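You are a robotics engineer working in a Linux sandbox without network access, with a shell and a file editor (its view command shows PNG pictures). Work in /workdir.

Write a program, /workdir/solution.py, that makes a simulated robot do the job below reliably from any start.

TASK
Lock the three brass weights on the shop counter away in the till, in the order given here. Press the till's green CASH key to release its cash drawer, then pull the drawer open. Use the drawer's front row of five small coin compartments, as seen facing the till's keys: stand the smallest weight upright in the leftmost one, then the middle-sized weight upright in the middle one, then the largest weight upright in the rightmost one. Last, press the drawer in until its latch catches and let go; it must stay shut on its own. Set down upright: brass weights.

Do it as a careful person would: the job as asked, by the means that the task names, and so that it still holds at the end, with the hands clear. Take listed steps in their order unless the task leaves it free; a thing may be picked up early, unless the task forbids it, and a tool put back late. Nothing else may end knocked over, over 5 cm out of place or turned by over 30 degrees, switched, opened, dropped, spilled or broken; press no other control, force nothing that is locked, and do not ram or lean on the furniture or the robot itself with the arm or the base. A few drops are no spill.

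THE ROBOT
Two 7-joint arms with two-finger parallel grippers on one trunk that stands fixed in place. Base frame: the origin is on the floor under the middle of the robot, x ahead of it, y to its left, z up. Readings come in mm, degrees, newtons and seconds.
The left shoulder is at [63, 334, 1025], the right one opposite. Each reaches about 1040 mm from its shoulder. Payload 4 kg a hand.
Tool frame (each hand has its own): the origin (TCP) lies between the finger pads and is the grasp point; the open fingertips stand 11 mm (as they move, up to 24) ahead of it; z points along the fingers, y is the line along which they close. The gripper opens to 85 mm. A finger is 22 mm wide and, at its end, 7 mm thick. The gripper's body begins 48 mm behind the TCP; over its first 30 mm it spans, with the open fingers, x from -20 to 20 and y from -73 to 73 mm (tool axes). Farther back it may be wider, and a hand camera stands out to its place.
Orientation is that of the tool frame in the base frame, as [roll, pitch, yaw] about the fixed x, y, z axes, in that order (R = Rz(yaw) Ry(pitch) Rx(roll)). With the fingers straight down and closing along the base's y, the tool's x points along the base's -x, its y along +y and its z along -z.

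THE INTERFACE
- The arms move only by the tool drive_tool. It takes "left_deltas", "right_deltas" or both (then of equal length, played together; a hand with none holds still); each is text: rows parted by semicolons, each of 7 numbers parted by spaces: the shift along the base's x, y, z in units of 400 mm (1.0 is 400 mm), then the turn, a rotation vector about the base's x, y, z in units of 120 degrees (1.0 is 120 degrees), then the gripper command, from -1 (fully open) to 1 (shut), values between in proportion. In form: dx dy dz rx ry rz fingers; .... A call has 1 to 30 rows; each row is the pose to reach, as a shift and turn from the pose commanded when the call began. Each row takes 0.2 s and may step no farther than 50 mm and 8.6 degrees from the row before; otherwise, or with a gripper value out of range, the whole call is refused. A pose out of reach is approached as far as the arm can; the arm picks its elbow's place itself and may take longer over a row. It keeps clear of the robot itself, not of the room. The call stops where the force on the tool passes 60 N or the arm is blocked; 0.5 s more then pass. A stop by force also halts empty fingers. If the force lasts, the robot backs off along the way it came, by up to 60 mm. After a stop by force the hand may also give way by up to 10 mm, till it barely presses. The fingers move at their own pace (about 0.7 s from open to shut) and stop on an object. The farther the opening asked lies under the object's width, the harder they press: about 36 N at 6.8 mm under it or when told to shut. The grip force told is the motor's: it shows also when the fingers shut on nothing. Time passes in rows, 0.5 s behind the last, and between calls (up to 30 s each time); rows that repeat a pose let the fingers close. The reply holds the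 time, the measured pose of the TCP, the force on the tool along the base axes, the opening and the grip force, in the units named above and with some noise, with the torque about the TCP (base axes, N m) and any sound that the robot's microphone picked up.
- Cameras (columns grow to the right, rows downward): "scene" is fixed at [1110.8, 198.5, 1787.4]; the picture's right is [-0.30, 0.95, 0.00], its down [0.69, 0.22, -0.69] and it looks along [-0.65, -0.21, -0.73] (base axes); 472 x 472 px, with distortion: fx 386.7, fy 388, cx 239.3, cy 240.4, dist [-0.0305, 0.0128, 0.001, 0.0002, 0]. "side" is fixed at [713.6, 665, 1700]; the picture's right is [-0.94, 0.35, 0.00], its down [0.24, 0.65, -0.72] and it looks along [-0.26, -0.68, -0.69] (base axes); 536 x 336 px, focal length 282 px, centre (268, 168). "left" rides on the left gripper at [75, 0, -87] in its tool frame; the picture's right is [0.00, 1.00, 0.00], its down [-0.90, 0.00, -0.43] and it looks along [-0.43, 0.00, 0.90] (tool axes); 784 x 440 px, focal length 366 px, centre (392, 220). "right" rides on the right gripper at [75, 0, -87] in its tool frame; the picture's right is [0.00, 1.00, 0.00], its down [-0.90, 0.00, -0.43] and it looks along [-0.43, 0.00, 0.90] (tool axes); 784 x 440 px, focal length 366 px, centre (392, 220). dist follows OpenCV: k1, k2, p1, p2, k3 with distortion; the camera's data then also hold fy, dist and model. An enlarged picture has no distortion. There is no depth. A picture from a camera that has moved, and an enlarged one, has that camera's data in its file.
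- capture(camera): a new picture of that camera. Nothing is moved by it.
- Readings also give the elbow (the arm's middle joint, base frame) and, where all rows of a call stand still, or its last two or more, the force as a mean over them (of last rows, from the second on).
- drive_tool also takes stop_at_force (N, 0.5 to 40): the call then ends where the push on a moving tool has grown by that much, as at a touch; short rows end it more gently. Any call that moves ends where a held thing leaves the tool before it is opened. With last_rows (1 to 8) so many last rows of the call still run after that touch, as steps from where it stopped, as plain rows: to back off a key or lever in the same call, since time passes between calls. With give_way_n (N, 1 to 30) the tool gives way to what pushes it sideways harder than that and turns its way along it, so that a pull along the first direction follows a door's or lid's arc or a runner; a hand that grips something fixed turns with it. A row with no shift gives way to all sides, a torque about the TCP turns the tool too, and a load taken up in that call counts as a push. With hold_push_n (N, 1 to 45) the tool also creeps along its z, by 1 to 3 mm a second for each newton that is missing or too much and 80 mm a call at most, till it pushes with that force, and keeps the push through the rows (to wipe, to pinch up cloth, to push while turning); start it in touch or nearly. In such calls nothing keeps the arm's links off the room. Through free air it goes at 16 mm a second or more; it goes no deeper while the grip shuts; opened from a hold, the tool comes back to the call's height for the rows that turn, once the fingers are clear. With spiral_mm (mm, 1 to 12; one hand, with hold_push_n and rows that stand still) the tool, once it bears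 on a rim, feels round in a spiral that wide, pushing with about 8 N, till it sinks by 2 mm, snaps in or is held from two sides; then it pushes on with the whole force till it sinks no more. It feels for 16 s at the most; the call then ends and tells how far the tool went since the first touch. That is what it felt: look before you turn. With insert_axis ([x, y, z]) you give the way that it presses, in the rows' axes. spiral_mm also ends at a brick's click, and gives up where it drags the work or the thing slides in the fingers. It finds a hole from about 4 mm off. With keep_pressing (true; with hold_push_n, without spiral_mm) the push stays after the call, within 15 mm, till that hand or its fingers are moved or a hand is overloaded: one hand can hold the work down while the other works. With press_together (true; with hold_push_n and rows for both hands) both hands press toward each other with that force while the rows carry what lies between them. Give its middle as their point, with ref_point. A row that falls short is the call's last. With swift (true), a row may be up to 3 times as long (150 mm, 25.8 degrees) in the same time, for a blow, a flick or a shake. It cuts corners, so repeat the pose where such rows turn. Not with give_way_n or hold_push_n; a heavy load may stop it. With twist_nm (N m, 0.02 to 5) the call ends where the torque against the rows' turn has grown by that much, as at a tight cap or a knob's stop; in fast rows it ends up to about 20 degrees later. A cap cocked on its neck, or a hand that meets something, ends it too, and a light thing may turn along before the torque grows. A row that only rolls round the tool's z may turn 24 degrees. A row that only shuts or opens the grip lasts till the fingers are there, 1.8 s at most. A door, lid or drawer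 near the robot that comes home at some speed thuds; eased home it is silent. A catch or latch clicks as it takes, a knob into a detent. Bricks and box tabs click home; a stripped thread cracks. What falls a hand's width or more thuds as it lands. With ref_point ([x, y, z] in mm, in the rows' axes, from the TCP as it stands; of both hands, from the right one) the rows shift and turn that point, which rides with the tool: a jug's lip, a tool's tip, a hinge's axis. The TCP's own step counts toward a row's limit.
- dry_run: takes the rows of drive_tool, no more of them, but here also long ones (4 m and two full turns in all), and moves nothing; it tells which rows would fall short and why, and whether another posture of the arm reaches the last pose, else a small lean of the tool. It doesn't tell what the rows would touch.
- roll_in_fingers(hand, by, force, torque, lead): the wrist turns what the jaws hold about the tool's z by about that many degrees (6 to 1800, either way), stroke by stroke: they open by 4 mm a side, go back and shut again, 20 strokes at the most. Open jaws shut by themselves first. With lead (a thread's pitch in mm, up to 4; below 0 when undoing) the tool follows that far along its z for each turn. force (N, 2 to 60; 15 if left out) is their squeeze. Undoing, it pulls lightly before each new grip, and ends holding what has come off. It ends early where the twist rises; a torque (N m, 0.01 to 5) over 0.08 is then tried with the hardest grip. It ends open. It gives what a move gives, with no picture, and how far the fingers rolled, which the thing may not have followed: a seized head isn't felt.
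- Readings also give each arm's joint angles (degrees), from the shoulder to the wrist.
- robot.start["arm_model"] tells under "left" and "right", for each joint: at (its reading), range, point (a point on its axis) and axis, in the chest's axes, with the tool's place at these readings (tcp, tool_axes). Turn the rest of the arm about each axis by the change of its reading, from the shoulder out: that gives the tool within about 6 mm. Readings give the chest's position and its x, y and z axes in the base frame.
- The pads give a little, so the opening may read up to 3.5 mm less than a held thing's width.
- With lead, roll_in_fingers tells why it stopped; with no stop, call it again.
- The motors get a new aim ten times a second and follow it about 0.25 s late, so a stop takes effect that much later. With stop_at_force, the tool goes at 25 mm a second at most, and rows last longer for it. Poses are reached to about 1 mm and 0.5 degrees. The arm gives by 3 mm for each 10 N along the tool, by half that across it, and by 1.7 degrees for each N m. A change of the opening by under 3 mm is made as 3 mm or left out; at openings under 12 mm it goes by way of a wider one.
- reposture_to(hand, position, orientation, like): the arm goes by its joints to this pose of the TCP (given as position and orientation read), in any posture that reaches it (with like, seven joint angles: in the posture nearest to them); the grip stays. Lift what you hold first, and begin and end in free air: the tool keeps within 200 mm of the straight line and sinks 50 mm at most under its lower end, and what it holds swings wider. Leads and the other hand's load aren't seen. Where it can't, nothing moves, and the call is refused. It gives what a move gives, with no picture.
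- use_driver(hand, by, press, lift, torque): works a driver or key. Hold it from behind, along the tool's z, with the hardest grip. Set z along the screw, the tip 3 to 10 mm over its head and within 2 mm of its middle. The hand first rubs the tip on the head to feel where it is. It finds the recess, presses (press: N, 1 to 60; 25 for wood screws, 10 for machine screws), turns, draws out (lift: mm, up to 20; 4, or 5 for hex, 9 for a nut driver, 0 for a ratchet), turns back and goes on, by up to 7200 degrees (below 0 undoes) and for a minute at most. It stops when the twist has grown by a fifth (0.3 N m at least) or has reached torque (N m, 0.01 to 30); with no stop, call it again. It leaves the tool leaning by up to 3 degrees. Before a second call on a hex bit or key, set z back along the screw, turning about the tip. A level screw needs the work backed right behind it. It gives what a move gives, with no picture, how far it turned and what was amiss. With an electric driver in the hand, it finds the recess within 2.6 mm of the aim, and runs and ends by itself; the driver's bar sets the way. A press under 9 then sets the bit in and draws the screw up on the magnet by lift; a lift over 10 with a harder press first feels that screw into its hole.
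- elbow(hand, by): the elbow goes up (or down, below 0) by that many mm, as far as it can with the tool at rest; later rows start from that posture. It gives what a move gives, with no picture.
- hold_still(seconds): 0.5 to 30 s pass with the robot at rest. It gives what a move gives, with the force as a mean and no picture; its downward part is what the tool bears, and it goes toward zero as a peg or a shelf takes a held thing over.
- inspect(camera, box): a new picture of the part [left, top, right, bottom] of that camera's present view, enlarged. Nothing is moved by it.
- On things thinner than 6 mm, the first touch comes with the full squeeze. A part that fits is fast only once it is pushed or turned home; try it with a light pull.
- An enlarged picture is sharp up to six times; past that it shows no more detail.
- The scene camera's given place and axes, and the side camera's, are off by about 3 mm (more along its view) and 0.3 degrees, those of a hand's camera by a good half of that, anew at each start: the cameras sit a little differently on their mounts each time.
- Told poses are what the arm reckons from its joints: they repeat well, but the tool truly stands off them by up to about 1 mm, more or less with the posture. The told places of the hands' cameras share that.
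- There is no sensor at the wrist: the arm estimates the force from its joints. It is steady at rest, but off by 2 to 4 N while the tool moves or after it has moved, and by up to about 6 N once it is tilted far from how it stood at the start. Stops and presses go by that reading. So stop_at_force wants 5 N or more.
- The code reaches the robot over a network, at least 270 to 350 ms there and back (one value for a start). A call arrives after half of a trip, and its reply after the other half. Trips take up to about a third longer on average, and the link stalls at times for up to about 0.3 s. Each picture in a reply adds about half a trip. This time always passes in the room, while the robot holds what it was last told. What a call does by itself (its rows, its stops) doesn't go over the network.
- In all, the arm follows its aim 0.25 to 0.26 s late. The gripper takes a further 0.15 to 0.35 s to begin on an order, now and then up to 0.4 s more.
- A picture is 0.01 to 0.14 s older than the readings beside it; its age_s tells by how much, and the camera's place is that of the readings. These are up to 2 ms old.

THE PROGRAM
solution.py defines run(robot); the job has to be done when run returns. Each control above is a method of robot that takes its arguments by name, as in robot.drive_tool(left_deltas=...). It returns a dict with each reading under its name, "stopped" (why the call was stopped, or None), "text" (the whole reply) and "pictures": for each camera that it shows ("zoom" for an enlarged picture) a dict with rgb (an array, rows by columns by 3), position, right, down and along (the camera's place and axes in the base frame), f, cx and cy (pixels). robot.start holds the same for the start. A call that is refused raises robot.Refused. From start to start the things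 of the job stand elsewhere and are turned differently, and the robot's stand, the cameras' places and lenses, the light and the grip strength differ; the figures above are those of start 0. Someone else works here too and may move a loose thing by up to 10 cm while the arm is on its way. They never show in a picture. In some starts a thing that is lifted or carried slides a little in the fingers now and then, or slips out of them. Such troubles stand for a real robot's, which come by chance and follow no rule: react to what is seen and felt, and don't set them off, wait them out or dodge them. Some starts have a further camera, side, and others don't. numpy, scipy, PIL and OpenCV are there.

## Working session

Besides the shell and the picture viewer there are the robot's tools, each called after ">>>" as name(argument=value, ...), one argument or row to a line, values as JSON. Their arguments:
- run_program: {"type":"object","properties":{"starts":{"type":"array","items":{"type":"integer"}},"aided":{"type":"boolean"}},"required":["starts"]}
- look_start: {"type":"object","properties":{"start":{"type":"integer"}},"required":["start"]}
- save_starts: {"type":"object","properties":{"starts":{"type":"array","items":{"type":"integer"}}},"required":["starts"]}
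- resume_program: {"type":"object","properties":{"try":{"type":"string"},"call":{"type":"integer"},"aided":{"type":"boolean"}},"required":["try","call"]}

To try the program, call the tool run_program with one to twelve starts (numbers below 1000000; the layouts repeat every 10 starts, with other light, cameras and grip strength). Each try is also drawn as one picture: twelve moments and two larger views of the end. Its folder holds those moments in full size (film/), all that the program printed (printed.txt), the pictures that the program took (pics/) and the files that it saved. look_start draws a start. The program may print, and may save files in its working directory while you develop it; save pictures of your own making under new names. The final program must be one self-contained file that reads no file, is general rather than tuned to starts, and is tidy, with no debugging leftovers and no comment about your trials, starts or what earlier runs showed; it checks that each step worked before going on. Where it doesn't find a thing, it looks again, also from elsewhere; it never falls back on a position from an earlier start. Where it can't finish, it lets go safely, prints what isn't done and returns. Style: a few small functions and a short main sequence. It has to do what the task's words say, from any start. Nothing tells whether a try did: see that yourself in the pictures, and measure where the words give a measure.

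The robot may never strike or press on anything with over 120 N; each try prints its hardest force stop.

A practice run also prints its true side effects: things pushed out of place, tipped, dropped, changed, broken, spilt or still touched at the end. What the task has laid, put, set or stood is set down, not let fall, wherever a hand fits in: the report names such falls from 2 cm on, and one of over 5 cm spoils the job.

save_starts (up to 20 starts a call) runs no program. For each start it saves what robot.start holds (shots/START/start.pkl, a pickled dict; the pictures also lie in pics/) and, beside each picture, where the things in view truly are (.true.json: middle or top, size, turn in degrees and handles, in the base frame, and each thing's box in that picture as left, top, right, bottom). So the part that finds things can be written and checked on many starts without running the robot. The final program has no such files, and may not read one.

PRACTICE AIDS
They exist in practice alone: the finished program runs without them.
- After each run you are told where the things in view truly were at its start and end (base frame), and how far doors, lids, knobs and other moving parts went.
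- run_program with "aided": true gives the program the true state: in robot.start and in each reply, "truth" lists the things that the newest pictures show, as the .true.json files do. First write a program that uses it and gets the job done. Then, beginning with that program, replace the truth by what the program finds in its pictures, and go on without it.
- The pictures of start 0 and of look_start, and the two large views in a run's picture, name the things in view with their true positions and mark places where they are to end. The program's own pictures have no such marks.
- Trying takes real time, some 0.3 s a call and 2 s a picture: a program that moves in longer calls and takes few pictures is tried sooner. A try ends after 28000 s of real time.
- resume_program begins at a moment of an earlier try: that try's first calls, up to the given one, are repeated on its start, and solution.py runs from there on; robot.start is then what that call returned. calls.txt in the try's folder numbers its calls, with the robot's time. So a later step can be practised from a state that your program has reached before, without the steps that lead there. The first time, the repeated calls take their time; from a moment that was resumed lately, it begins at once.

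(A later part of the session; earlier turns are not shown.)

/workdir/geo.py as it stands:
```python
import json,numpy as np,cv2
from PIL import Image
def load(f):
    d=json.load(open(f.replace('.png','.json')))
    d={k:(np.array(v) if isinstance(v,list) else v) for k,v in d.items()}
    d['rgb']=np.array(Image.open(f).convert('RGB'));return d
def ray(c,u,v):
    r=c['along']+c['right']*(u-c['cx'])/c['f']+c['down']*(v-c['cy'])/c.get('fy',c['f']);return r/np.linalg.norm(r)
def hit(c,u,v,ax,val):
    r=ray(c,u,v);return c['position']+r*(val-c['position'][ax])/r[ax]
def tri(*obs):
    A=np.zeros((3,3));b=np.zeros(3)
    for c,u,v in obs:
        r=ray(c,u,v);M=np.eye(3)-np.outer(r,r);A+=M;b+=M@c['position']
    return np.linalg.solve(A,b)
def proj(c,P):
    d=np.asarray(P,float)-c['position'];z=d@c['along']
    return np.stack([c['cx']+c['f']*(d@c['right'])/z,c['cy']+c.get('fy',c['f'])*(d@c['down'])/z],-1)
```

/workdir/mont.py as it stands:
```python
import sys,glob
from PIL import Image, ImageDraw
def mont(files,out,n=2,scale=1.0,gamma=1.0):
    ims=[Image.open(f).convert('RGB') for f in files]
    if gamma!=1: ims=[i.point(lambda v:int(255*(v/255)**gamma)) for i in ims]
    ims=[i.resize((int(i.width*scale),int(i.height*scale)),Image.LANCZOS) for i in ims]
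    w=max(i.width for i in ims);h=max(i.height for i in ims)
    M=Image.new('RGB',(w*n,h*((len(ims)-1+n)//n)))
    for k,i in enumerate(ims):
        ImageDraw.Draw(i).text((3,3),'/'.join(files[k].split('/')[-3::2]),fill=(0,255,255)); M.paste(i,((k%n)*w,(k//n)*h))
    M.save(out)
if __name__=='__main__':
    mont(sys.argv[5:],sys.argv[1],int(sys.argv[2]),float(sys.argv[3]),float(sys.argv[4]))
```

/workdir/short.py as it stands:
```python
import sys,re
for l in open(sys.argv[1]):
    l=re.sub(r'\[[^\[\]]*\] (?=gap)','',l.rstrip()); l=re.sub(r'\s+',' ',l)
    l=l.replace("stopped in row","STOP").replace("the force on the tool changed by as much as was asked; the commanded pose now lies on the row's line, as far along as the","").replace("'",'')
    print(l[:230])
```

```bash
cd /workdir; echo S3; python3 short.py runs/010_start3/log.txt | grep -v ^repose | sed -E 's/\(till c[^)]*\), //; s/\(small[^)]*\), \(middle[^)]*\), //' | tail -62 | head -50 | cut -c1-170; echo S8;  python3 short.py runs/010_start8/log.txt | grep -v ^repose | sed -E 's/\(till c[^)]*\), //; s/, \(middle[^)]*\), \(large[^)]*\)//' | sed -n '45,84p' | cut -c1-170
```

```text
S3
landed [-0.1 0.1 0.7]
TRUTH 132_left.png [(large , [651.0, 351.0, 910.0], 0, None)]
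 drive left [ 419. -220.7 937.7] gap 38.9 F [0.7, -1.8, 1.0] 244.6 []
 drive left [ 419. -220.7 937.7] gap 38.9 F [0.8, -1.8, 0.9] 245.9 []
 drive left [ 418.7 -220.9 1007.8] gap 39.1 F [0.2, -0.2, 0.3] 247.9 []
 drive left [ 418.7 -220.9 1007.2] gap 84.8 F [0.3, -0.2, 0.4] 249.7 []
 drive left [ 418.7 -220.8 1007.2] gap 84.8 F [0.3, -0.2, 0.4] 250.9 []
 drive left [ 419.1 -220.4 1086.9] gap 84.8 F [-0.5, -0.6, 0.3] 252.5 []
TRUTH 140_left.png [(large , [651.0, 351.0, 910.0], 0, None)]
chosen left 0 23.70363658824258 0 5
 drive left [ 419.1 -220.5 1110.1] gap 84.8 F [-0.6, -1.2, 0.2] 254.3 []
TRUTH 143_left.png [(large , [651.0, 351.0, 910.0], 0, None)]
chosen left 54 5.22339713480422 17.5 25
 drive left [ 647.3 350.5 1110. ] gap 84.8 F [0.2, 0.1, -0.2] 261.7 []
 drive left [ 579.8 357.4 1102.9] gap 64.8 F [1.8, -1.1, 0.7] 268.7 []
 drive left [ 579.8 357.4 1102.9] gap 64.8 F [1.9, -1.1, 0.7] 269.9 []
 drive left [ 648.6 357.1 1012.8] gap 64.8 F [-0.1, 0.1, 0.4] 271.9 []
TRUTH 150_left.png [(large , [651.0, 351.0, 910.0], 0, None)]
 drive left [649. 357.2 922.4] gap 64.8 F [0.5, -0.3, 1.8] 276.8 []
TRUTH 153_left.png [(large , [651.0, 351.0, 910.0], 0, None)]
 drive left [649.3 357.4 923.2] gap 42.8 F [0.4, -0.3, 4.1] 279.4 []
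 drive left [649.3 357.4 923.2] gap 42.8 F [0.4, -0.4, 4.2] 280.6 []
 drive left [ 649.6 356.2 1029.5] gap 29.2 F [1.0, 2.2, 0.2] 282.6 [STOP 7 (left hand): the held thing left the tool; the commanded pose is now the measured one]
TRUTH 157_left.png [(large , [594.0, 323.0, 900.0], 90, None)]
LOST
chosen left 47 8.399132360360753 16.0 33
 drive left [ 649.5 355.9 1110.5] gap 0.0 F [0.7, 0.2, 0.5] 286.5 []
 drive left [ 524.1 329.4 1102.8] gap 65.2 F [1.0, -1.0, 0.6] 290.2 []
 drive left [ 524.1 329.4 1102.9] gap 65.2 F [1.0, -0.9, 0.6] 291.5 []
 drive left [ 594.3 329.5 1012.3] gap 65.2 F [-0.7, 1.0, 1.2] 293.3 []
TRUTH 164_left.png [(large , [594.0, 323.0, 900.0], 90, None)]
 drive left [594. 329.4 925.2] gap 65.2 F [2.9, -1.2, 1.8] 298.5 ["STOP 13 (left hand): the force on the tool changed by as much as was asked; the commanded pose now lies
TRUTH 166_left.png [(large , [593.0, 323.0, 900.0], 90, None)]
 drive left [593.6 331. 930.9] gap 39.6 F [0.1, 1.8, 9.2] 301.4 []
 drive left [593.7 330.9 930.9] gap 39.6 F [0.0, 1.8, 9.3] 302.6 []
 drive left [ 594. 327.5 1027.7] gap 39.6 F [0.8, -0.7, -6.3] 304.8 []
TRUTH 170_left.png [(large , [585.0, 318.0, 997.0], 98, None)]
 drive left [ 575.6 -23.8 1057.3] gap 39.6 F [0.1, 0.7, -3.4] 308.8 []
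 drive left [ 417.4 -337.7 1072.8] gap 39.6 F [-0.2, -0.1, -4.5] 312.3 []
TRUTH 174_left.png [(large , [408.0, -347.0, 1042.0], 99, None)]
 drive left [ 416.8 -338.6 1015.4] gap 39.6 F [0.3, 0.6, -3.1] 314.2 []
 drive left [ 417.5 -339. 954.8] gap 39.6 F [1.3, -0.7, -1.0] 318.4 ["STOP 17 (left hand): the force on the tool changed by as much as was asked; the commanded pose now l
landed [ 0.4 -0.4 9. ]
TRUTH 177_left.png [(large , [408.0, -349.0, 925.0], 99, None)]
 drive left [ 417.4 -339.1 955.2] gap 49.9 F [1.3, -1.3, -0.1] 320.2 []
 drive left [ 417.4 -339. 954.8] gap 49.9 F [1.3, -1.4, 0.0] 321.4 []
 drive left [ 417.7 -338.2 1025.2] gap 49.9 F [-0.3, -1.0, -0.6] 323.4 []
 drive left [ 417.8 -338.3 1024.8] gap 85.2 F [-0.4, -0.9, -0.7] 325.0 []
 drive left [ 417.8 -338.3 1024.8] gap 85.2 F [-0.4, -0.9, -0.7] 326.3 []
 drive left [ 416.9 -339.1 1095.3] gap 85.2 F [1.0, 0.1, 0.2] 328.0 []
S8
 drive left [ 513.1 505.7 1004.2] gap 46.8 F [-0.7, -2.6, -0.4] 111.2 []
TRUTH 060_left.png [(small , [515.0, 503.0, 897.0], 0, None)]
 drive left [512.3 504.6 915.3] gap 46.8 F [0.0, -1.5, 1.5] 116.2 []
TRUTH 063_left.png [(small , [515.0, 503.0, 897.0], 0, None)]
 drive left [512.3 504.7 915.5] gap 23.5 F [-0.1, -1.2, 1.5] 118.3 []
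 drive left [512.3 504.7 915.5] gap 23.5 F [-0.1, -1.1, 1.6] 119.6 []
 drive left [ 513.1 505.4 1024.6] gap 23.5 F [0.9, -2.4, -2.6] 121.9 []
TRUTH 067_left.png [(small , [515.0, 503.0, 1006.0], 0, None)]
 drive left [ 461.9 422.9 1048.2] gap 23.5 F [-1.5, -2.4, -3.3] 124.5 []
 drive left [ 398.5 263.9 1064.9] gap 23.5 F [1.5, -1.5, -0.9] 126.7 []
TRUTH 071_left.png [(small , [401.0, 262.0, 1047.0], 0, None)]
 drive left [ 399.6 263.2 1007.6] gap 0.0 F [-0.2, -1.1, 1.6] 128.6 [heard: thud, STOP 3 (left hand): the held thing left the tool; the commanded pose is now the measured
 drive left [399. 263.4 952. ] gap 0.0 F [-1.0, -1.5, 1.3] 132.4 ["STOP 14 (left hand): the force on the tool changed by as much as was asked; the commanded pose now lies
landed [ 0.1 -0.3 14.5]
TRUTH 075_left.png [(small , [414.0, 267.0, 915.0], 90, None)]
 drive left [399. 263.5 952.1] gap 31.9 F [-0.7, -1.7, 0.3] 134.3 []
 drive left [399. 263.5 952.1] gap 31.9 F [-0.7, -1.7, 0.2] 135.5 []
 drive left [ 399.1 263.7 1022.3] gap 31.9 F [-0.4, -1.5, -1.3] 137.6 []
 drive left [ 399.1 263.7 1022.1] gap 85.1 F [-0.5, -1.5, -1.4] 139.4 []
 drive left [ 399.1 263.7 1022.1] gap 85.1 F [-0.4, -1.5, -1.3] 140.6 []
 drive left [ 398.2 263.7 1087.4] gap 85.1 F [-1.0, -2.0, -4.2] 142.2 []
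TRUTH 083_left.png [(small , [414.0, 267.0, 915.0], 90, None)]
chosen left 3 23.920806678746807 0 5
 drive left [ 398.2 263.9 1110.5] gap 85.1 F [-0.3, -3.3, -3.0] 144.1 []
TRUTH 087_left.png [(small , [414.0, 267.0, 915.0], 90, None)]
chosen left 42 20.088975162611792 0.0 117
 drive left [ 298. 691.4 1110.3] gap 85.1 F [-1.5, -1.2, -0.4] 151.4 []
 drive left [ 246.3 644.8 1091.3] gap 54.0 F [0.0, -0.2, 0.6] 163.6 []
 drive left [ 246.3 644.8 1091.3] gap 54.0 F [-0.1, -0.1, 0.7] 164.8 []
 drive left [ 296.4 693.7 1001. ] gap 54.0 F [-1.7, -0.8, -0.7] 166.7 []
TRUTH 094_left.png [(small , [414.0, 267.0, 915.0], 90, None)]
 drive left [296.4 694.1 912.5] gap 54.0 F [-2.2, -1.1, 2.5] 171.6 []
TRUTH 097_left.png [(small , [414.0, 267.0, 915.0], 90, None)]
 drive left [296.4 694.1 912.5] gap 30.5 F [-2.0, -1.2, 2.5] 173.8 []
 drive left [296.4 694.1 912.5] gap 30.5 F [-2.1, -1.2, 2.4] 175.1 []
 drive left [ 295.2 693.7 1021.7] gap 30.5 F [0.0, -0.2, -2.5] 177.3 []
TRUTH 101_left.png [(small , [414.0, 267.0, 915.0], 90, None)]
 drive left [ 464.9 421.5 1046.1] gap 30.5 F [-1.3, -1.4, -2.5] 181.0 []
 drive left [ 485.9 176.2 1061.4] gap 30.5 F [-0.8, -1.4, -3.8] 183.9 []
TRUTH 105_left.png [(small , [414.0, 267.0, 915.0], 90, None)]
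```

```bash
cd /workdir; for s in 1 2 3 6 8 9; do echo S$s $(grep -E "^landed|MOVED|LOST" runs/010_start$s/log.txt | tr '\n' ' '); done; grep TRUTH runs/010_start2/log.txt | cut -c1-150; for s in 1 6 9; do grep TRUTH runs/010_start$s/log.txt | sed -E "s/.*till c', \[[^]]*\], None, ([-0-9.]*)\).*/\1/" | tr '\n' ' '; echo; done; python3 mont.py my/a.png 3 0.66 0.8 runs/010_start3/pics/{153,157,164}_left.png runs/010_start8/pics/{071,075,083}_left.png
```

```text
S1 landed [0.8 0.1 0.6] landed [ 0.1 -0.8 0.1] landed [0.8 0.2 0.5]
S2 LOST
S3 landed [ 0.2 -0.2 3.7] LOST landed [-0.1 0.1 0.7] LOST landed [ 0.4 -0.4 9. ]
S6 landed [ 0.5 -1. 0.3] landed [ 0.2 -0.9 -0.4] landed [ 0.4 -0.1 3.1]
S8 landed [ 0.1 -0.3 14.5] landed [0.5 0.1 1.1] LOST LOST landed [ 0.5 -0.5 0.6]
S9 landed [-0.4 0.3 0.5] landed [ 0.1 -0.8 -0.2] landed [ 0.6 -0.5 0.8]
TRUTH 006_right.png [('till c', [665.0, -170.0, 916.0], None, 0.0), ('small ', [620.0, 83.0, 897.0], 0, None), ('middle', [600.0, 373.0, 902.0], 0, No
TRUTH 010_left.png [('till c', [665.0, -170.0, 916.0], None, 0.0), ('small ', [620.0, 83.0, 897.0], 0, None), ('middle', [600.0, 373.0, 902.0], 0, Non
TRUTH 040_scene.png [('till c', [597.0, -170.0, 916.0], None, 68.0), ('small ', [620.0, 83.0, 897.0], 0, None), ('middle', [600.0, 373.0, 902.0], 0, N
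TRUTH 057_scene.png [('till c', [445.0, -170.0, 916.0], None, 220.1), ('small ', [620.0, 83.0, 897.0], 0, None), ('middle', [600.0, 373.0, 902.0], 0, 
TRUTH 061_left.png [('till c', [445.0, -170.0, 916.0], None, 220.1), ('small ', [620.0, 83.0, 897.0], 0, None), ('middle', [600.0, 373.0, 902.0], 0, N
TRUTH 068_left.png [('till c', [445.0, -170.0, 916.0], None, 220.1), ('small ', [620.0, 83.0, 897.0], 0, None), ('middle', [600.0, 373.0, 902.0], 0, N
TRUTH 071_left.png [('till c', [445.0, -170.0, 916.0], None, 220.1), ('small ', [694.0, 40.0, 897.0], 0, None), ('middle', [600.0, 373.0, 902.0], 0, N
TRUTH 075_left.png [('till c', [445.0, -170.0, 916.0], None, 220.1), ('small ', [694.0, 40.0, 897.0], 0, None), ('middle', [600.0, 373.0, 902.0], 0, N
0.0 0.0 68.6 219.9 219.9 219.9 219.9 219.9 219.9 219.9 219.9 219.9 219.9 219.9 219.9 219.9 219.9 220.2 220.2 220.2 220.2 220.2 220.2 222.4 225.0 -0.0 
0.0 0.0 69.8 219.8 219.8 219.8 219.8 219.8 219.8 219.8 219.8 219.8 219.8 219.8 219.8 219.8 219.8 219.8 219.8 219.8 219.8 219.8 219.8 220.1 222.3 -0.0 
0.0 0.0 68.7 220.0 220.0 220.0 220.0 220.0 220.0 220.0 220.0 220.0 220.0 220.0 220.0 220.0 220.0 220.0 220.0 220.0 220.0 220.0 220.0 220.4 223.8 -0.0 
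```

View /workdir/my/a.png

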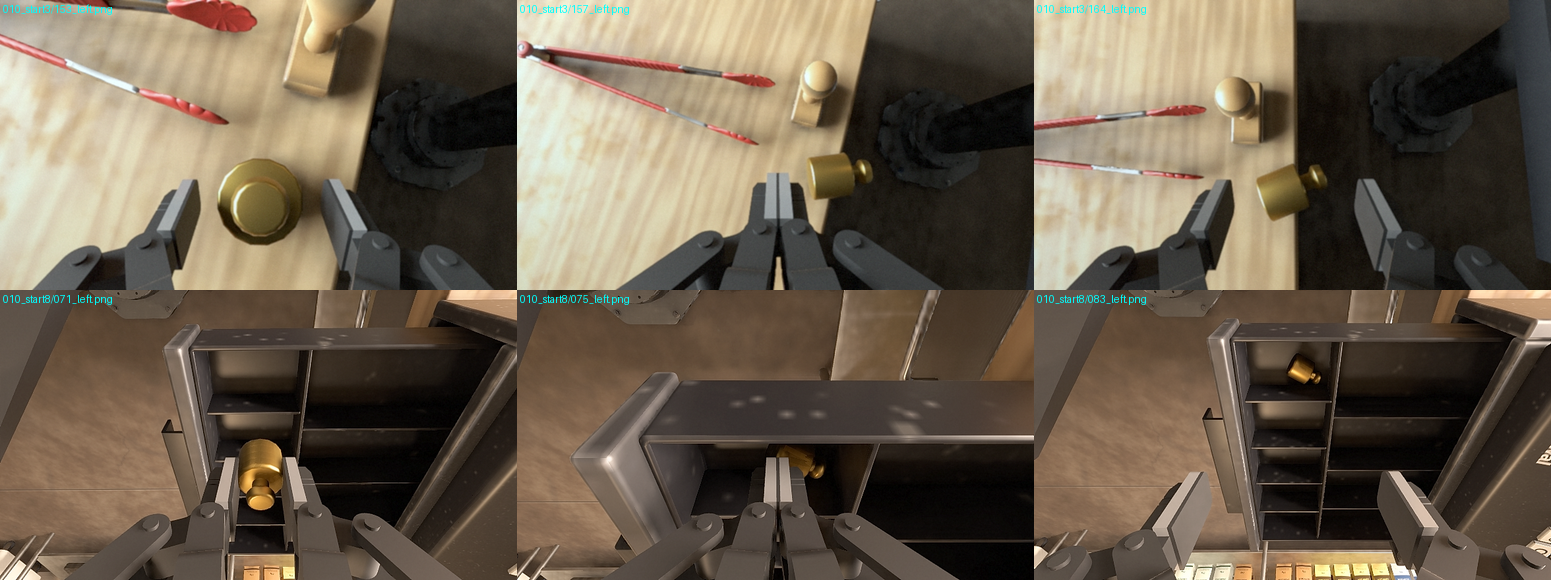

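```bash
cd /workdir; for s in 3 8; do python3 short.py runs/010_start$s/log.txt | grep -E -B7 -A1 "^LOST" | grep -v "^repose" | sed -E 's/\(till c[^)]*\), //' | cut -c1-200 | awk -v s=$s '{a[NR]=$0} END{lo=(s==3)?1:1; hi=(s==3)?9:19; for(i=lo;i<=hi;i++)print a[i]}'; echo; done; for s in 3 8; do grep TRUTH runs/010_start$s/log.txt | grep -oE "\('(small|middle|large) ?', [^)]*\)" | awk '!s[$0]++' | tr -d "'" | tr '\n' ' '; echo; done
```

```text
 drive left [649.7 442.4 914.7] gap 31.9 F [0.4, 1.0, 1.9] 195.6 []
 drive left [649.7 442.4 914.7] gap 31.9 F [0.4, 0.9, 2.0] 196.8 []
 drive left [ 649.4 443.5 1023.7] gap 31.9 F [1.4, -1.0, -2.9] 199.0 []
TRUTH 108_left.png [(small , [419.0, -98.0, 920.0], 0, None), (middle, [650.0, 441.0, 1011.0], 0, None), (large , [650.0, 350.0, 910.0], 0, None)]
 drive left [ 616.9 235. 1035. ] gap 0.0 F [-0.3, -0.9, 0.9] 201.7 [heard: thud, STOP 8 (left hand): the held thing left the tool; the commanded pose is now the measured one]
 drive left [ 419.5 -221.2 1063.8] gap 0.0 F [0.7, -0.7, 0.9] 206.2 []
TRUTH 112_left.png [(small , [419.0, -98.0, 920.0], 0, None), (middle, [627.0, 300.0, 902.0], 0, None), (large , [651.0, 351.0, 910.0], 0, None)]
LOST
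chosen left 44 16.925209769469916 6.0 82

TRUTH 127_left.png [(small , [414.0, 267.0, 915.0], 90, None), (middle, [487.0, 176.0, 925.0], 0, None), (large , [359.0, 631.0, 910.0], 0, None)]
 drive left [357. 634. 930.1] gap 65.2 F [-0.7, -0.8, 2.6] 222.6 ["STOP 13 (left hand): the force on the tool changed by as much as was asked; the commanded pose now lies on the rows line, as far alon
TRUTH 129_left.png [(small , [414.0, 267.0, 915.0], 90, None), (middle, [487.0, 176.0, 925.0], 0, None), (large , [398.0, 684.0, 910.0], 0, None)]
 drive left [357. 633.2 929.7] gap 0.0 F [0.0, -2.7, -0.3] 224.9 []
 drive left [357. 633.1 929.8] gap 0.0 F [0.0, -2.8, -0.4] 226.1 []
 drive left [ 356.5 632.8 1030.9] gap 0.0 F [0.3, -1.2, -0.8] 228.4 []
TRUTH 134_left.png [(small , [414.0, 267.0, 915.0], 90, None), (middle, [487.0, 176.0, 925.0], 0, None), (large , [398.0, 684.0, 910.0], 0, None)]
LOST
chosen left 44 18.689972721459817 6.0 117
--
TRUTH 141_left.png [(small , [414.0, 267.0, 915.0], 90, None), (middle, [487.0, 176.0, 925.0], 0, None), (large , [398.0, 684.0, 910.0], 0, None)]
 drive left [396. 685.5 920.8] gap 65.2 F [-1.3, -2.7, -0.2] 243.6 []
TRUTH 143_left.png [(small , [414.0, 267.0, 915.0], 90, None), (middle, [487.0, 176.0, 925.0], 0, None), (large , [398.0, 684.0, 910.0], 0, None)]
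 drive left [396.3 685.6 921.7] gap 40.9 F [-0.1, -2.5, -0.9] 246.2 []
 drive left [396.3 685.6 921.7] gap 40.9 F [-0.1, -2.6, -1.0] 247.5 []
 drive left [ 396.1 685.6 1025.1] gap 17.6 F [-0.2, -2.2, -0.5] 249.5 [STOP 7 (left hand): the held thing left the tool; the commanded pose is now the measured one]
TRUTH 147_left.png [(small , [414.0, 267.0, 915.0], 90, None), (middle, [487.0, 176.0, 925.0], 0, None), (large , [394.0, 683.0, 910.0], 0, None)]
LOST
chosen left 44 18.715125433208765 6.0 117

(small , [670.0, 150.0, 897.0], 0, None) (middle, [650.0, 440.0, 902.0], 0, None) (large , [650.0, 350.0, 910.0], 0, None) (small , [671.0, 150.0, 1007.0], 0, None) (small , [419.0, -97.0, 1044.0], 0, None) (small , [419.0, -98.0, 920.0], 0, None) (middle, [650.0, 441.0, 1011.0], 0, None) (middle, [627.0, 300.0, 902.0], 0, None) (large , [651.0, 351.0, 910.0], 0, None) (middle, [626.0, 300.0, 1012.0], 1, None) (middle, [419.0, -223.0, 1052.0], 0, None) (middle, [419.0, -223.0, 925.0], 0, None) (large , [594.0, 323.0, 900.0], 90, None) (large , [593.0, 323.0, 900.0], 90, None) (large , [585.0, 318.0, 997.0], 98, None) (large , [408.0, -347.0, 1042.0], 99, None) (large , [408.0, -349.0, 925.0], 99, None) (large , [410.0, -349.0, 923.0], 90, None) (small , [638.0, -98.0, 920.0], 0, None) (middle, [638.0, -223.0, 925.0], 0, None) (large , [629.0, -349.0, 923.0], 90, None) 
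(small , [515.0, 503.0, 897.0], 0, None) (middle, [296.0, 694.0, 902.0], 0, None) (large , [359.0, 631.0, 910.0], 0, None) (small , [515.0, 503.0, 1006.0], 0, None) (small , [401.0, 262.0, 1047.0], 0, None) (small , [414.0, 267.0, 915.0], 90, None) (middle, [295.0, 694.0, 1011.0], 0, None) (middle, [486.0, 177.0, 1051.0], 0, None) (middle, [487.0, 176.0, 925.0], 0, None) (large , [398.0, 684.0, 910.0], 0, None) (large , [394.0, 683.0, 910.0], 0, None) (large , [394.0, 683.0, 1018.0], 1, None) (large , [574.0, 86.0, 1058.0], 0, None) (large , [574.0, 85.0, 933.0], 0, None) (small , [413.0, 266.0, 915.0], 90, None) (large , [573.0, 85.0, 933.0], 0, None) (middle, [642.0, 332.0, 925.0], 0, None) (large , [729.0, 241.0, 933.0], 0, None) 
```

```bash
cd /workdir; python3 - <<'E'
from geo import *
from PIL import ImageDraw
c=load('runs/002_start0/pics/019_zoom.png')
prof=[(0,.48),(.02,.5),(.93,.5),(.96,.47),(.97,.16),(1.17,.15),(1.22,.255),(1.31,.255),(1.385,.2)]
D=42.6
im=Image.fromarray(c['rgb']).crop((250,100,550,440)).resize((750,850),Image.LANCZOS);d=ImageDraw.Draw(im)
t=np.linspace(0,2*np.pi,60)
for h,r in prof:
    P=np.c_[650+D*r*np.cos(t),269.3+D*r*np.sin(t),880+0*t+h*D];uv=(proj(c,P)-[250,100])*2.5
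    d.line([tuple(x) for x in uv],fill=(0,255,255))
c=load('runs/010_start3/pics/164_left.png')
b=Image.fromarray(c['rgb']).crop((320,230,460,350)).resize((700,600),Image.LANCZOS)
M=Image.new('RGB',(1450,850));M.paste(im,(0,0));M.paste(b,(750,0));M.save('my/a.png')
E
```

```text
(no output)
```

View /workdir/my/a.png

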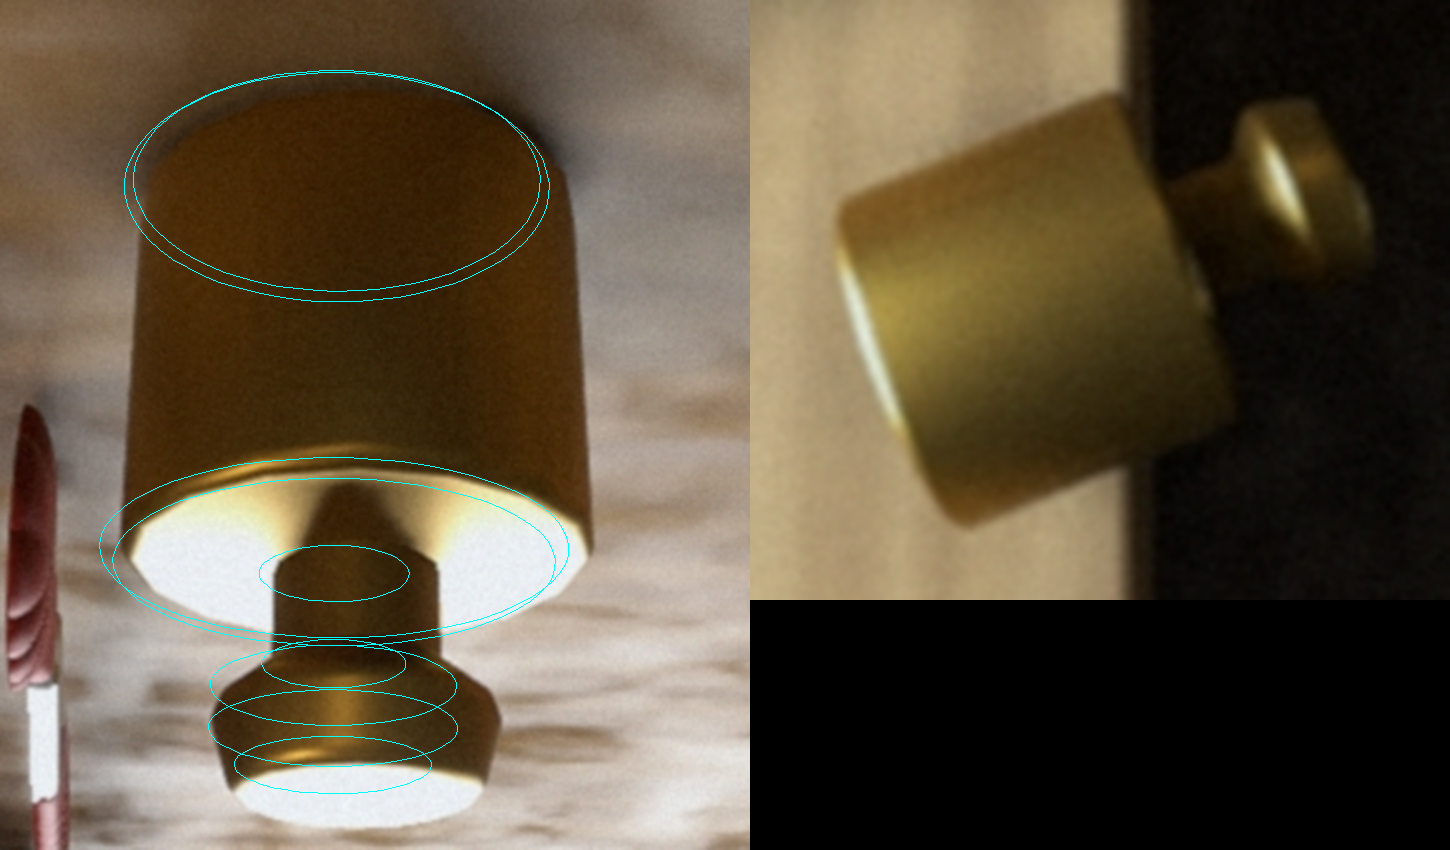

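```bash
cd /workdir && ls && wc -l src/* && cat src/head.py src/dev.py src/motion.py
```

```text
devlib.py
fake.py
geo.py
mont.py
my
pics
runs
short.py
shots
solution.py
src
start0
summ.py
  151 src/aided.py
    4 src/dev.py
   21 src/head.py
  243 src/motion.py
  419 total
import itertools

import cv2
import numpy as np
from scipy import ndimage, optimize
from scipy.spatial.transform import Rotation

# The till's own measures (mm). Its frame lies on the counter under the middle of the pull's
# front edge, with x into the till, y to the left of someone facing the keys, and z up.
CASH_KEY = np.array([121.0, -119.0, 155.5])
KEY_SLOPE, KEY_PITCH = 17.5, 24.0
PULL_GRIP_Z = 60.0
PANEL_X, PANEL_TOP = 31.0, 86.0
SLOT_X, SLOT_PITCH, SLOT_FLOOR = 86.0, 62.5, 23.0
COUNTER = [(45, 700), (-260, 1500), (-900, 0)]
TILL_BODY = [[(37, 440), (-180, 180), (0, 102)], [(57, 430), (-168, 168), (0, 140)],
             [(100, 430), (-168, 168), (0, 165)], [(170, 430), (-168, 168), (0, 225)],
             [(330, 430), (-168, 0), (0, 370)]]
TRUNK = [[(-110, -40), (-35, 35), (0, 1450)], [(-140, 110), (-130, 130), (1430, 1650)],
         [(-130, 180), (-470, 470), (0, 740)]]
DRAWER_OUT = 220.0

def log(*a):
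    np.set_printoptions(precision=1, suppress=True, linewidth=200)
    with open('log.txt', 'a') as f: print(*a, file=f)
# ---------------------------------------------------------------- geometry

UP = np.array([0.0, 0.0, 1.0])


class Unfinished(Exception):
    """A step could not be done."""


def turn(axis, degrees):
    return Rotation.from_euler(axis, degrees, degrees=True).as_matrix()


def aim(heading, tilt, roll):
    """Axes with z pointing down, swung by tilt toward the heading, then rolled about z."""
    return turn("z", heading) @ turn("y", -tilt) @ np.diag([1.0, -1.0, -1.0]) @ turn("z", roll)


def tip_length(gap):
    """How far the fingertips stand ahead of the TCP at this opening."""
    return np.sqrt(57.15 ** 2 - (gap / 2 - 5.5) ** 2) - 32.7


def box_distance(points, box):
    low, high = np.array(box, float).T
    outside = np.maximum(low - points, points - high)
    return np.linalg.norm(np.maximum(outside, 0), axis=-1) + np.minimum(outside.max(-1), 0)


class Till:
    """The till's frame, and how far its drawer is out."""

    def __init__(self, origin, heading):
        self.origin, self.heading = np.array(origin, float), heading
        self.out = 0.0

    def world(self, points):
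        return np.asarray(points, float) @ turn("z", self.heading).T + self.origin

    def local(self, points):
        return (np.asarray(points, float) - self.origin) @ turn("z", self.heading)

    def aim(self, heading, tilt, roll):
        return aim(self.heading + heading, tilt, roll)

    def slot(self, index):
        """Middle of a coin compartment's floor, counted from the left."""
        return self.world([SLOT_X - self.out, SLOT_PITCH * (2 - index), SLOT_FLOOR])

    def distance(self, points):
        """Distance to the till with its drawer and to the counter."""
        drawer = [(26 - self.out, 40), (-168, 168), (0, PANEL_TOP)]
        local = self.local(points)
        return np.min([box_distance(local, box) for box in [COUNTER, drawer] + TILL_BODY], axis=0)


# ---------------------------------------------------------------- arms

class Arm:
    """One arm: its readings, its kinematics and its moves."""

    def __init__(self, robot, hand):
        self.robot, self.hand, self.reading = robot, hand, robot.start
        self.grip = -1.0
        self.side = 1 if hand == "left" else -1
        model = robot.start["arm_model"][hand]
        chest, chest_axes = robot.start["chest position"], np.array(robot.start["chest axes"])
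        self.zero, (self.low, self.high) = np.array(model["at"]), np.array(model["range"]).T
        self.points, self.axes = model["point"] @ chest_axes + chest, model["axis"] @ chest_axes
        self.tcp, self.tool = model["tcp"] @ chest_axes + chest, (model["tool_axes"] @ chest_axes).T
        camera = robot.start["pictures"][hand]
        self.eye = (camera["position"] - self.position) @ self.rotation
        self.eye_axes = self.rotation.T @ np.c_[-camera["down"], camera["right"], camera["along"]]

    position = property(lambda self: np.array(self.reading[self.hand + "_position"], float))
    rotation = property(lambda self: turn("xyz", self.reading[self.hand + "_orientation"]))
    joints = property(lambda self: np.array(self.reading[self.hand + "_joint angles"], float))
    gap = property(lambda self: self.reading[self.hand + "_finger_gap"])

    def forward(self, joints):
        """Tool places, tool axes, joint points and joint axes for many postures."""
        rotation, shift = np.tile(np.eye(3), (len(joints), 1, 1)), np.zeros((len(joints), 3))
        points, axes = [], []
        for point, axis, angles in zip(self.points, self.axes, (joints - self.zero).T):
            points.append(rotation @ point + shift)
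            axes.append(rotation @ axis)
            rotation = rotation @ Rotation.from_rotvec(np.outer(angles, axis), degrees=True).as_matrix()
            shift = points[-1] - rotation @ point
        return rotation @ self.tcp + shift, rotation @ self.tool, np.stack(points, 1), np.stack(axes, 1)

    def inverse(self, joints, positions, rotations, steps, relax=0.0):
        """Postures for the poses, found from the given ones, and by how many mm they miss."""
        for _ in range(steps):
            tcp, tool, points, axes = self.forward(joints)
            error = np.c_[(positions - tcp) / 300, Rotation.from_matrix(rotations @ tool.mT).as_rotvec()]
            jacobian = np.concatenate([np.cross(axes, tcp[:, None] - points) / 300, axes], 2).mT
            solver = jacobian.mT @ np.linalg.inv(jacobian @ jacobian.mT + 1e-3 * np.eye(6))
            off_middle = (2 * joints - self.low - self.high) / (self.high - self.low)
            centring = -relax * (off_middle ** 5 + off_middle * [0, 0, 2, 0, 0, 0, 0])
            step = centring + np.einsum("nij,nj->ni", solver, error - np.einsum("nij,nj->ni", jacobian, centring))
            step /= np.maximum(1, np.abs(step).max(1, keepdims=True) / 0.3)
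            joints = np.clip(joints + np.degrees(step), self.low, self.high)
        return joints, 300 * np.linalg.norm(error, axis=1)

    def clearance(self, joints, till):
        """Room between the links or the hand camera and the till, the counter or the trunk."""
        tcp, tool, points, _ = self.forward(joints)
        elbow, wrist = points[:, 3], points[:, 5]
        links = [elbow + share * (wrist - elbow) for share in np.linspace(0, 1, 5)]
        links += [tcp - back * tool[:, :, 2] for back in (250, 190, 130)]
        balls = np.stack(links + [tcp + tool @ self.eye], 1)
        radii = np.array([50] * 5 + [46] * 3 + [25])
        trunk = TRUNK + [[(10, 110), (-self.side * 330 - 50, -self.side * 330 + 50), (0, 1450)]]
        room = np.min([box_distance(balls, box) for box in trunk], axis=0)
        if till:
            room = np.minimum(room, till.distance(balls))
        return (room - radii).min(1)

    def rate(self, paths, till):
        """For each path of poses: how comfortably the arm follows it, and from which posture."""
        seeds = [[0, 30, 0, 80, 0, bend, roll] for bend in (60, -60) for roll in (-110, 0, 110)]
        seeds = np.array(seeds + [self.joints], float)
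        positions = np.repeat([[pose[0] for pose in path] for path in paths], len(seeds), 0)
        rotations = np.repeat([[pose[1] for pose in path] for path in paths], len(seeds), 0)
        joints = np.tile(seeds, (len(paths), 1))
        wrist = positions[:, 0] - 310 * rotations[:, 0, :, 2] - self.points[1]
        bearing = np.degrees(np.arctan2(wrist[:, 1], wrist[:, 0])) * np.sign(self.axes[0, 2])
        joints[:, 0] = np.where(np.arange(len(joints)) % len(seeds) < len(seeds) - 1, bearing, joints[:, 0])
        joints, _ = self.inverse(joints, positions[:, 0], rotations[:, 0], 30, relax=0.2)
        comfort, first = np.full(len(joints), 25.0), None
        for k in range(positions.shape[1]):
            joints, miss = self.inverse(joints, positions[:, k], rotations[:, k], 12)
            first = joints if first is None else first
            margin = np.minimum(joints - self.low, self.high - joints).min(1)
            elbow_up = self.forward(joints)[2][:, 3, 2] > self.points[1, 2] + 80
            comfort = np.min([comfort, margin, self.clearance(joints, till)], axis=0)
            comfort[(miss > 2) | ~elbow_up] = -np.inf
        sweep = [self.clearance(self.joints + share * (first - self.joints), till) for share in np.linspace(0.1, 0.9, 9)]
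        merit = comfort - np.abs(first - self.joints).max(1) / 40 - np.maximum(0, 60 - np.min(sweep, axis=0)) / 3
        merit = np.where(comfort > 4, merit, -np.inf).reshape(len(paths), -1)
        return merit.max(1), first.reshape(len(paths), -1, 7)[np.arange(len(paths)), merit.argmax(1)]

    def repose(self, pose, joints):
        """Go by the joints to a pose in free air. Tells whether the arm got there."""
        orientation = Rotation.from_matrix(pose[1]).as_euler("xyz", degrees=True)
        try:
            self.reading = self.robot.reposture_to(hand=self.hand, position=np.asarray(pose[0]).tolist(),
                                                   orientation=orientation.tolist(), like=joints.tolist())
        except self.robot.Refused as e:
            log('refused', e)
            return False
        log('repose', self.hand, self.position, self.joints, joints, self.reading['stopped'], self.reading['time'])
        return np.linalg.norm(self.position - pose[0]) < 8

    def drive(self, shifts, turns, **options):
        rows = np.c_[np.array(shifts) / 400, np.array(turns) / 120, np.full(len(shifts), self.grip)]
        text = "; ".join(" ".join(f"{value:.5f}" for value in row) for row in rows)
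        self.reading = self.robot.drive_tool(**{self.hand + "_deltas": text}, **options)
        log('  drive', self.hand, self.position, self.joints, 'gap', self.gap, 'F', self.reading[self.hand + '_contact_force'], self.reading['time'],
            [l[:150] for l in self.reading['text'].split('\n') if not l.startswith(('left_', 'right_', 'chest', 'time')) and 'joints allow' not in l])
        return bool(self.reading["stopped"])

    def shift(self, shift, spin=(0, 0, 0), step=30.0, **options):
        """A straight move from the commanded pose, eased in and out. Tells whether it was stopped."""
        count = max(np.linalg.norm(shift) / step, np.linalg.norm(spin) / 5.0, 1)
        shares = np.linspace(0, 1, int(np.ceil(count)) + 2)
        shares = (1 - np.cos(np.pi * shares)) / 2 if "stop_at_force" not in options else shares
        for begin in range(0, len(shares) - 1, 30):
            part = shares[begin + 1:begin + 31] - shares[begin]
            if self.drive(np.outer(part, shift), np.outer(part, spin), **options):
                return True
        return False

    def approach(self, position, rotation=None, **options):
        """A straight move to a pose. Tells whether it was stopped."""
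        rotation = self.rotation if rotation is None else rotation
        spin = Rotation.from_matrix(rotation @ self.rotation.T).as_rotvec(degrees=True)
        return self.shift(position - self.position, spin, **options)

    def move(self, position, rotation=None, **options):
        """A straight move that has to arrive."""
        self.approach(position, rotation, **options)
        if np.linalg.norm(self.position - position) > 6:
            raise Unfinished(f"the {self.hand} hand did not get to {np.round(position)}")

    def set_gap(self, gap):
        self.grip = float(np.clip(1 - 2 * gap / 85, -1, 1))
        self.drive(np.zeros((1, 3)), np.zeros((1, 3)))
        self.drive(np.zeros((2, 3)), np.zeros((2, 3)))

    def heard_click(self):
        return any(line.startswith("heard") and "click" in line for line in self.reading["text"].split("\n"))

    def viewpoint(self, target, camera_axes, distance):
        """The tool pose from which the hand camera looks at the target."""
        rotation = camera_axes @ self.eye_axes.T
        rotation = Rotation.from_matrix(rotation).as_matrix()
        return target - distance * camera_axes[:, 2] - rotation @ self.eye, rotation

    def picture(self):
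        return self.robot.capture(camera=self.hand)["pictures"][self.hand]


class Rig:
    """Both arms: one works while the other waits aside."""

    def __init__(self, robot):
        self.robot, self.till = robot, None
        self.arms = [Arm(robot, "left"), Arm(robot, "right")]
        self.parked = set()

    def park(self, arm):
        if arm in self.parked:
            return
        self.rise(arm)
        spot = np.array([200.0, arm.side * 620.0, 1260.0])
        poses = [(spot, aim(arm.side * 60, 10, roll)) for roll in range(0, 360, 45)]
        merits, postures = arm.rate([[pose] for pose in poses], self.till)
        if not any(arm.repose(poses[k], postures[k]) for k in np.argsort(-merits)[:3]):
            raise Unfinished(f"the {arm.hand} arm could not be moved aside")
        self.parked.add(arm)

    def rise(self, arm):
        height = (self.till.origin[2] if self.till else 880) + 230
        if arm.position[2] < height - 10:
            arm.approach(np.r_[arm.position[:2], height])

    def begin(self, options, arms=None):
        """Choose among (cost, path of poses) the best for either arm, and bring that arm to the path's start."""
        costs, paths = zip(*options)
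        ranked = []
        for arm in arms or self.arms:
            merits, postures = arm.rate(paths, self.till)
            merits = merits - costs - (3 if arm in self.parked else 0)
            ranked += [(merits[k], k, arm, postures[k]) for k in np.flatnonzero(np.isfinite(merits))]
        for merit, k, arm, posture in sorted(ranked, key=lambda entry: -entry[0])[:6]:
            log('chosen', arm.hand, k, merit, costs[k], len(ranked))
            for other in self.arms:
                self.rise(other) if other is arm else self.park(other)
            self.parked.discard(arm)
            if arm.repose(paths[k][0], posture):
                return arm, paths[k]
        raise Unfinished("no arm reaches there")
```

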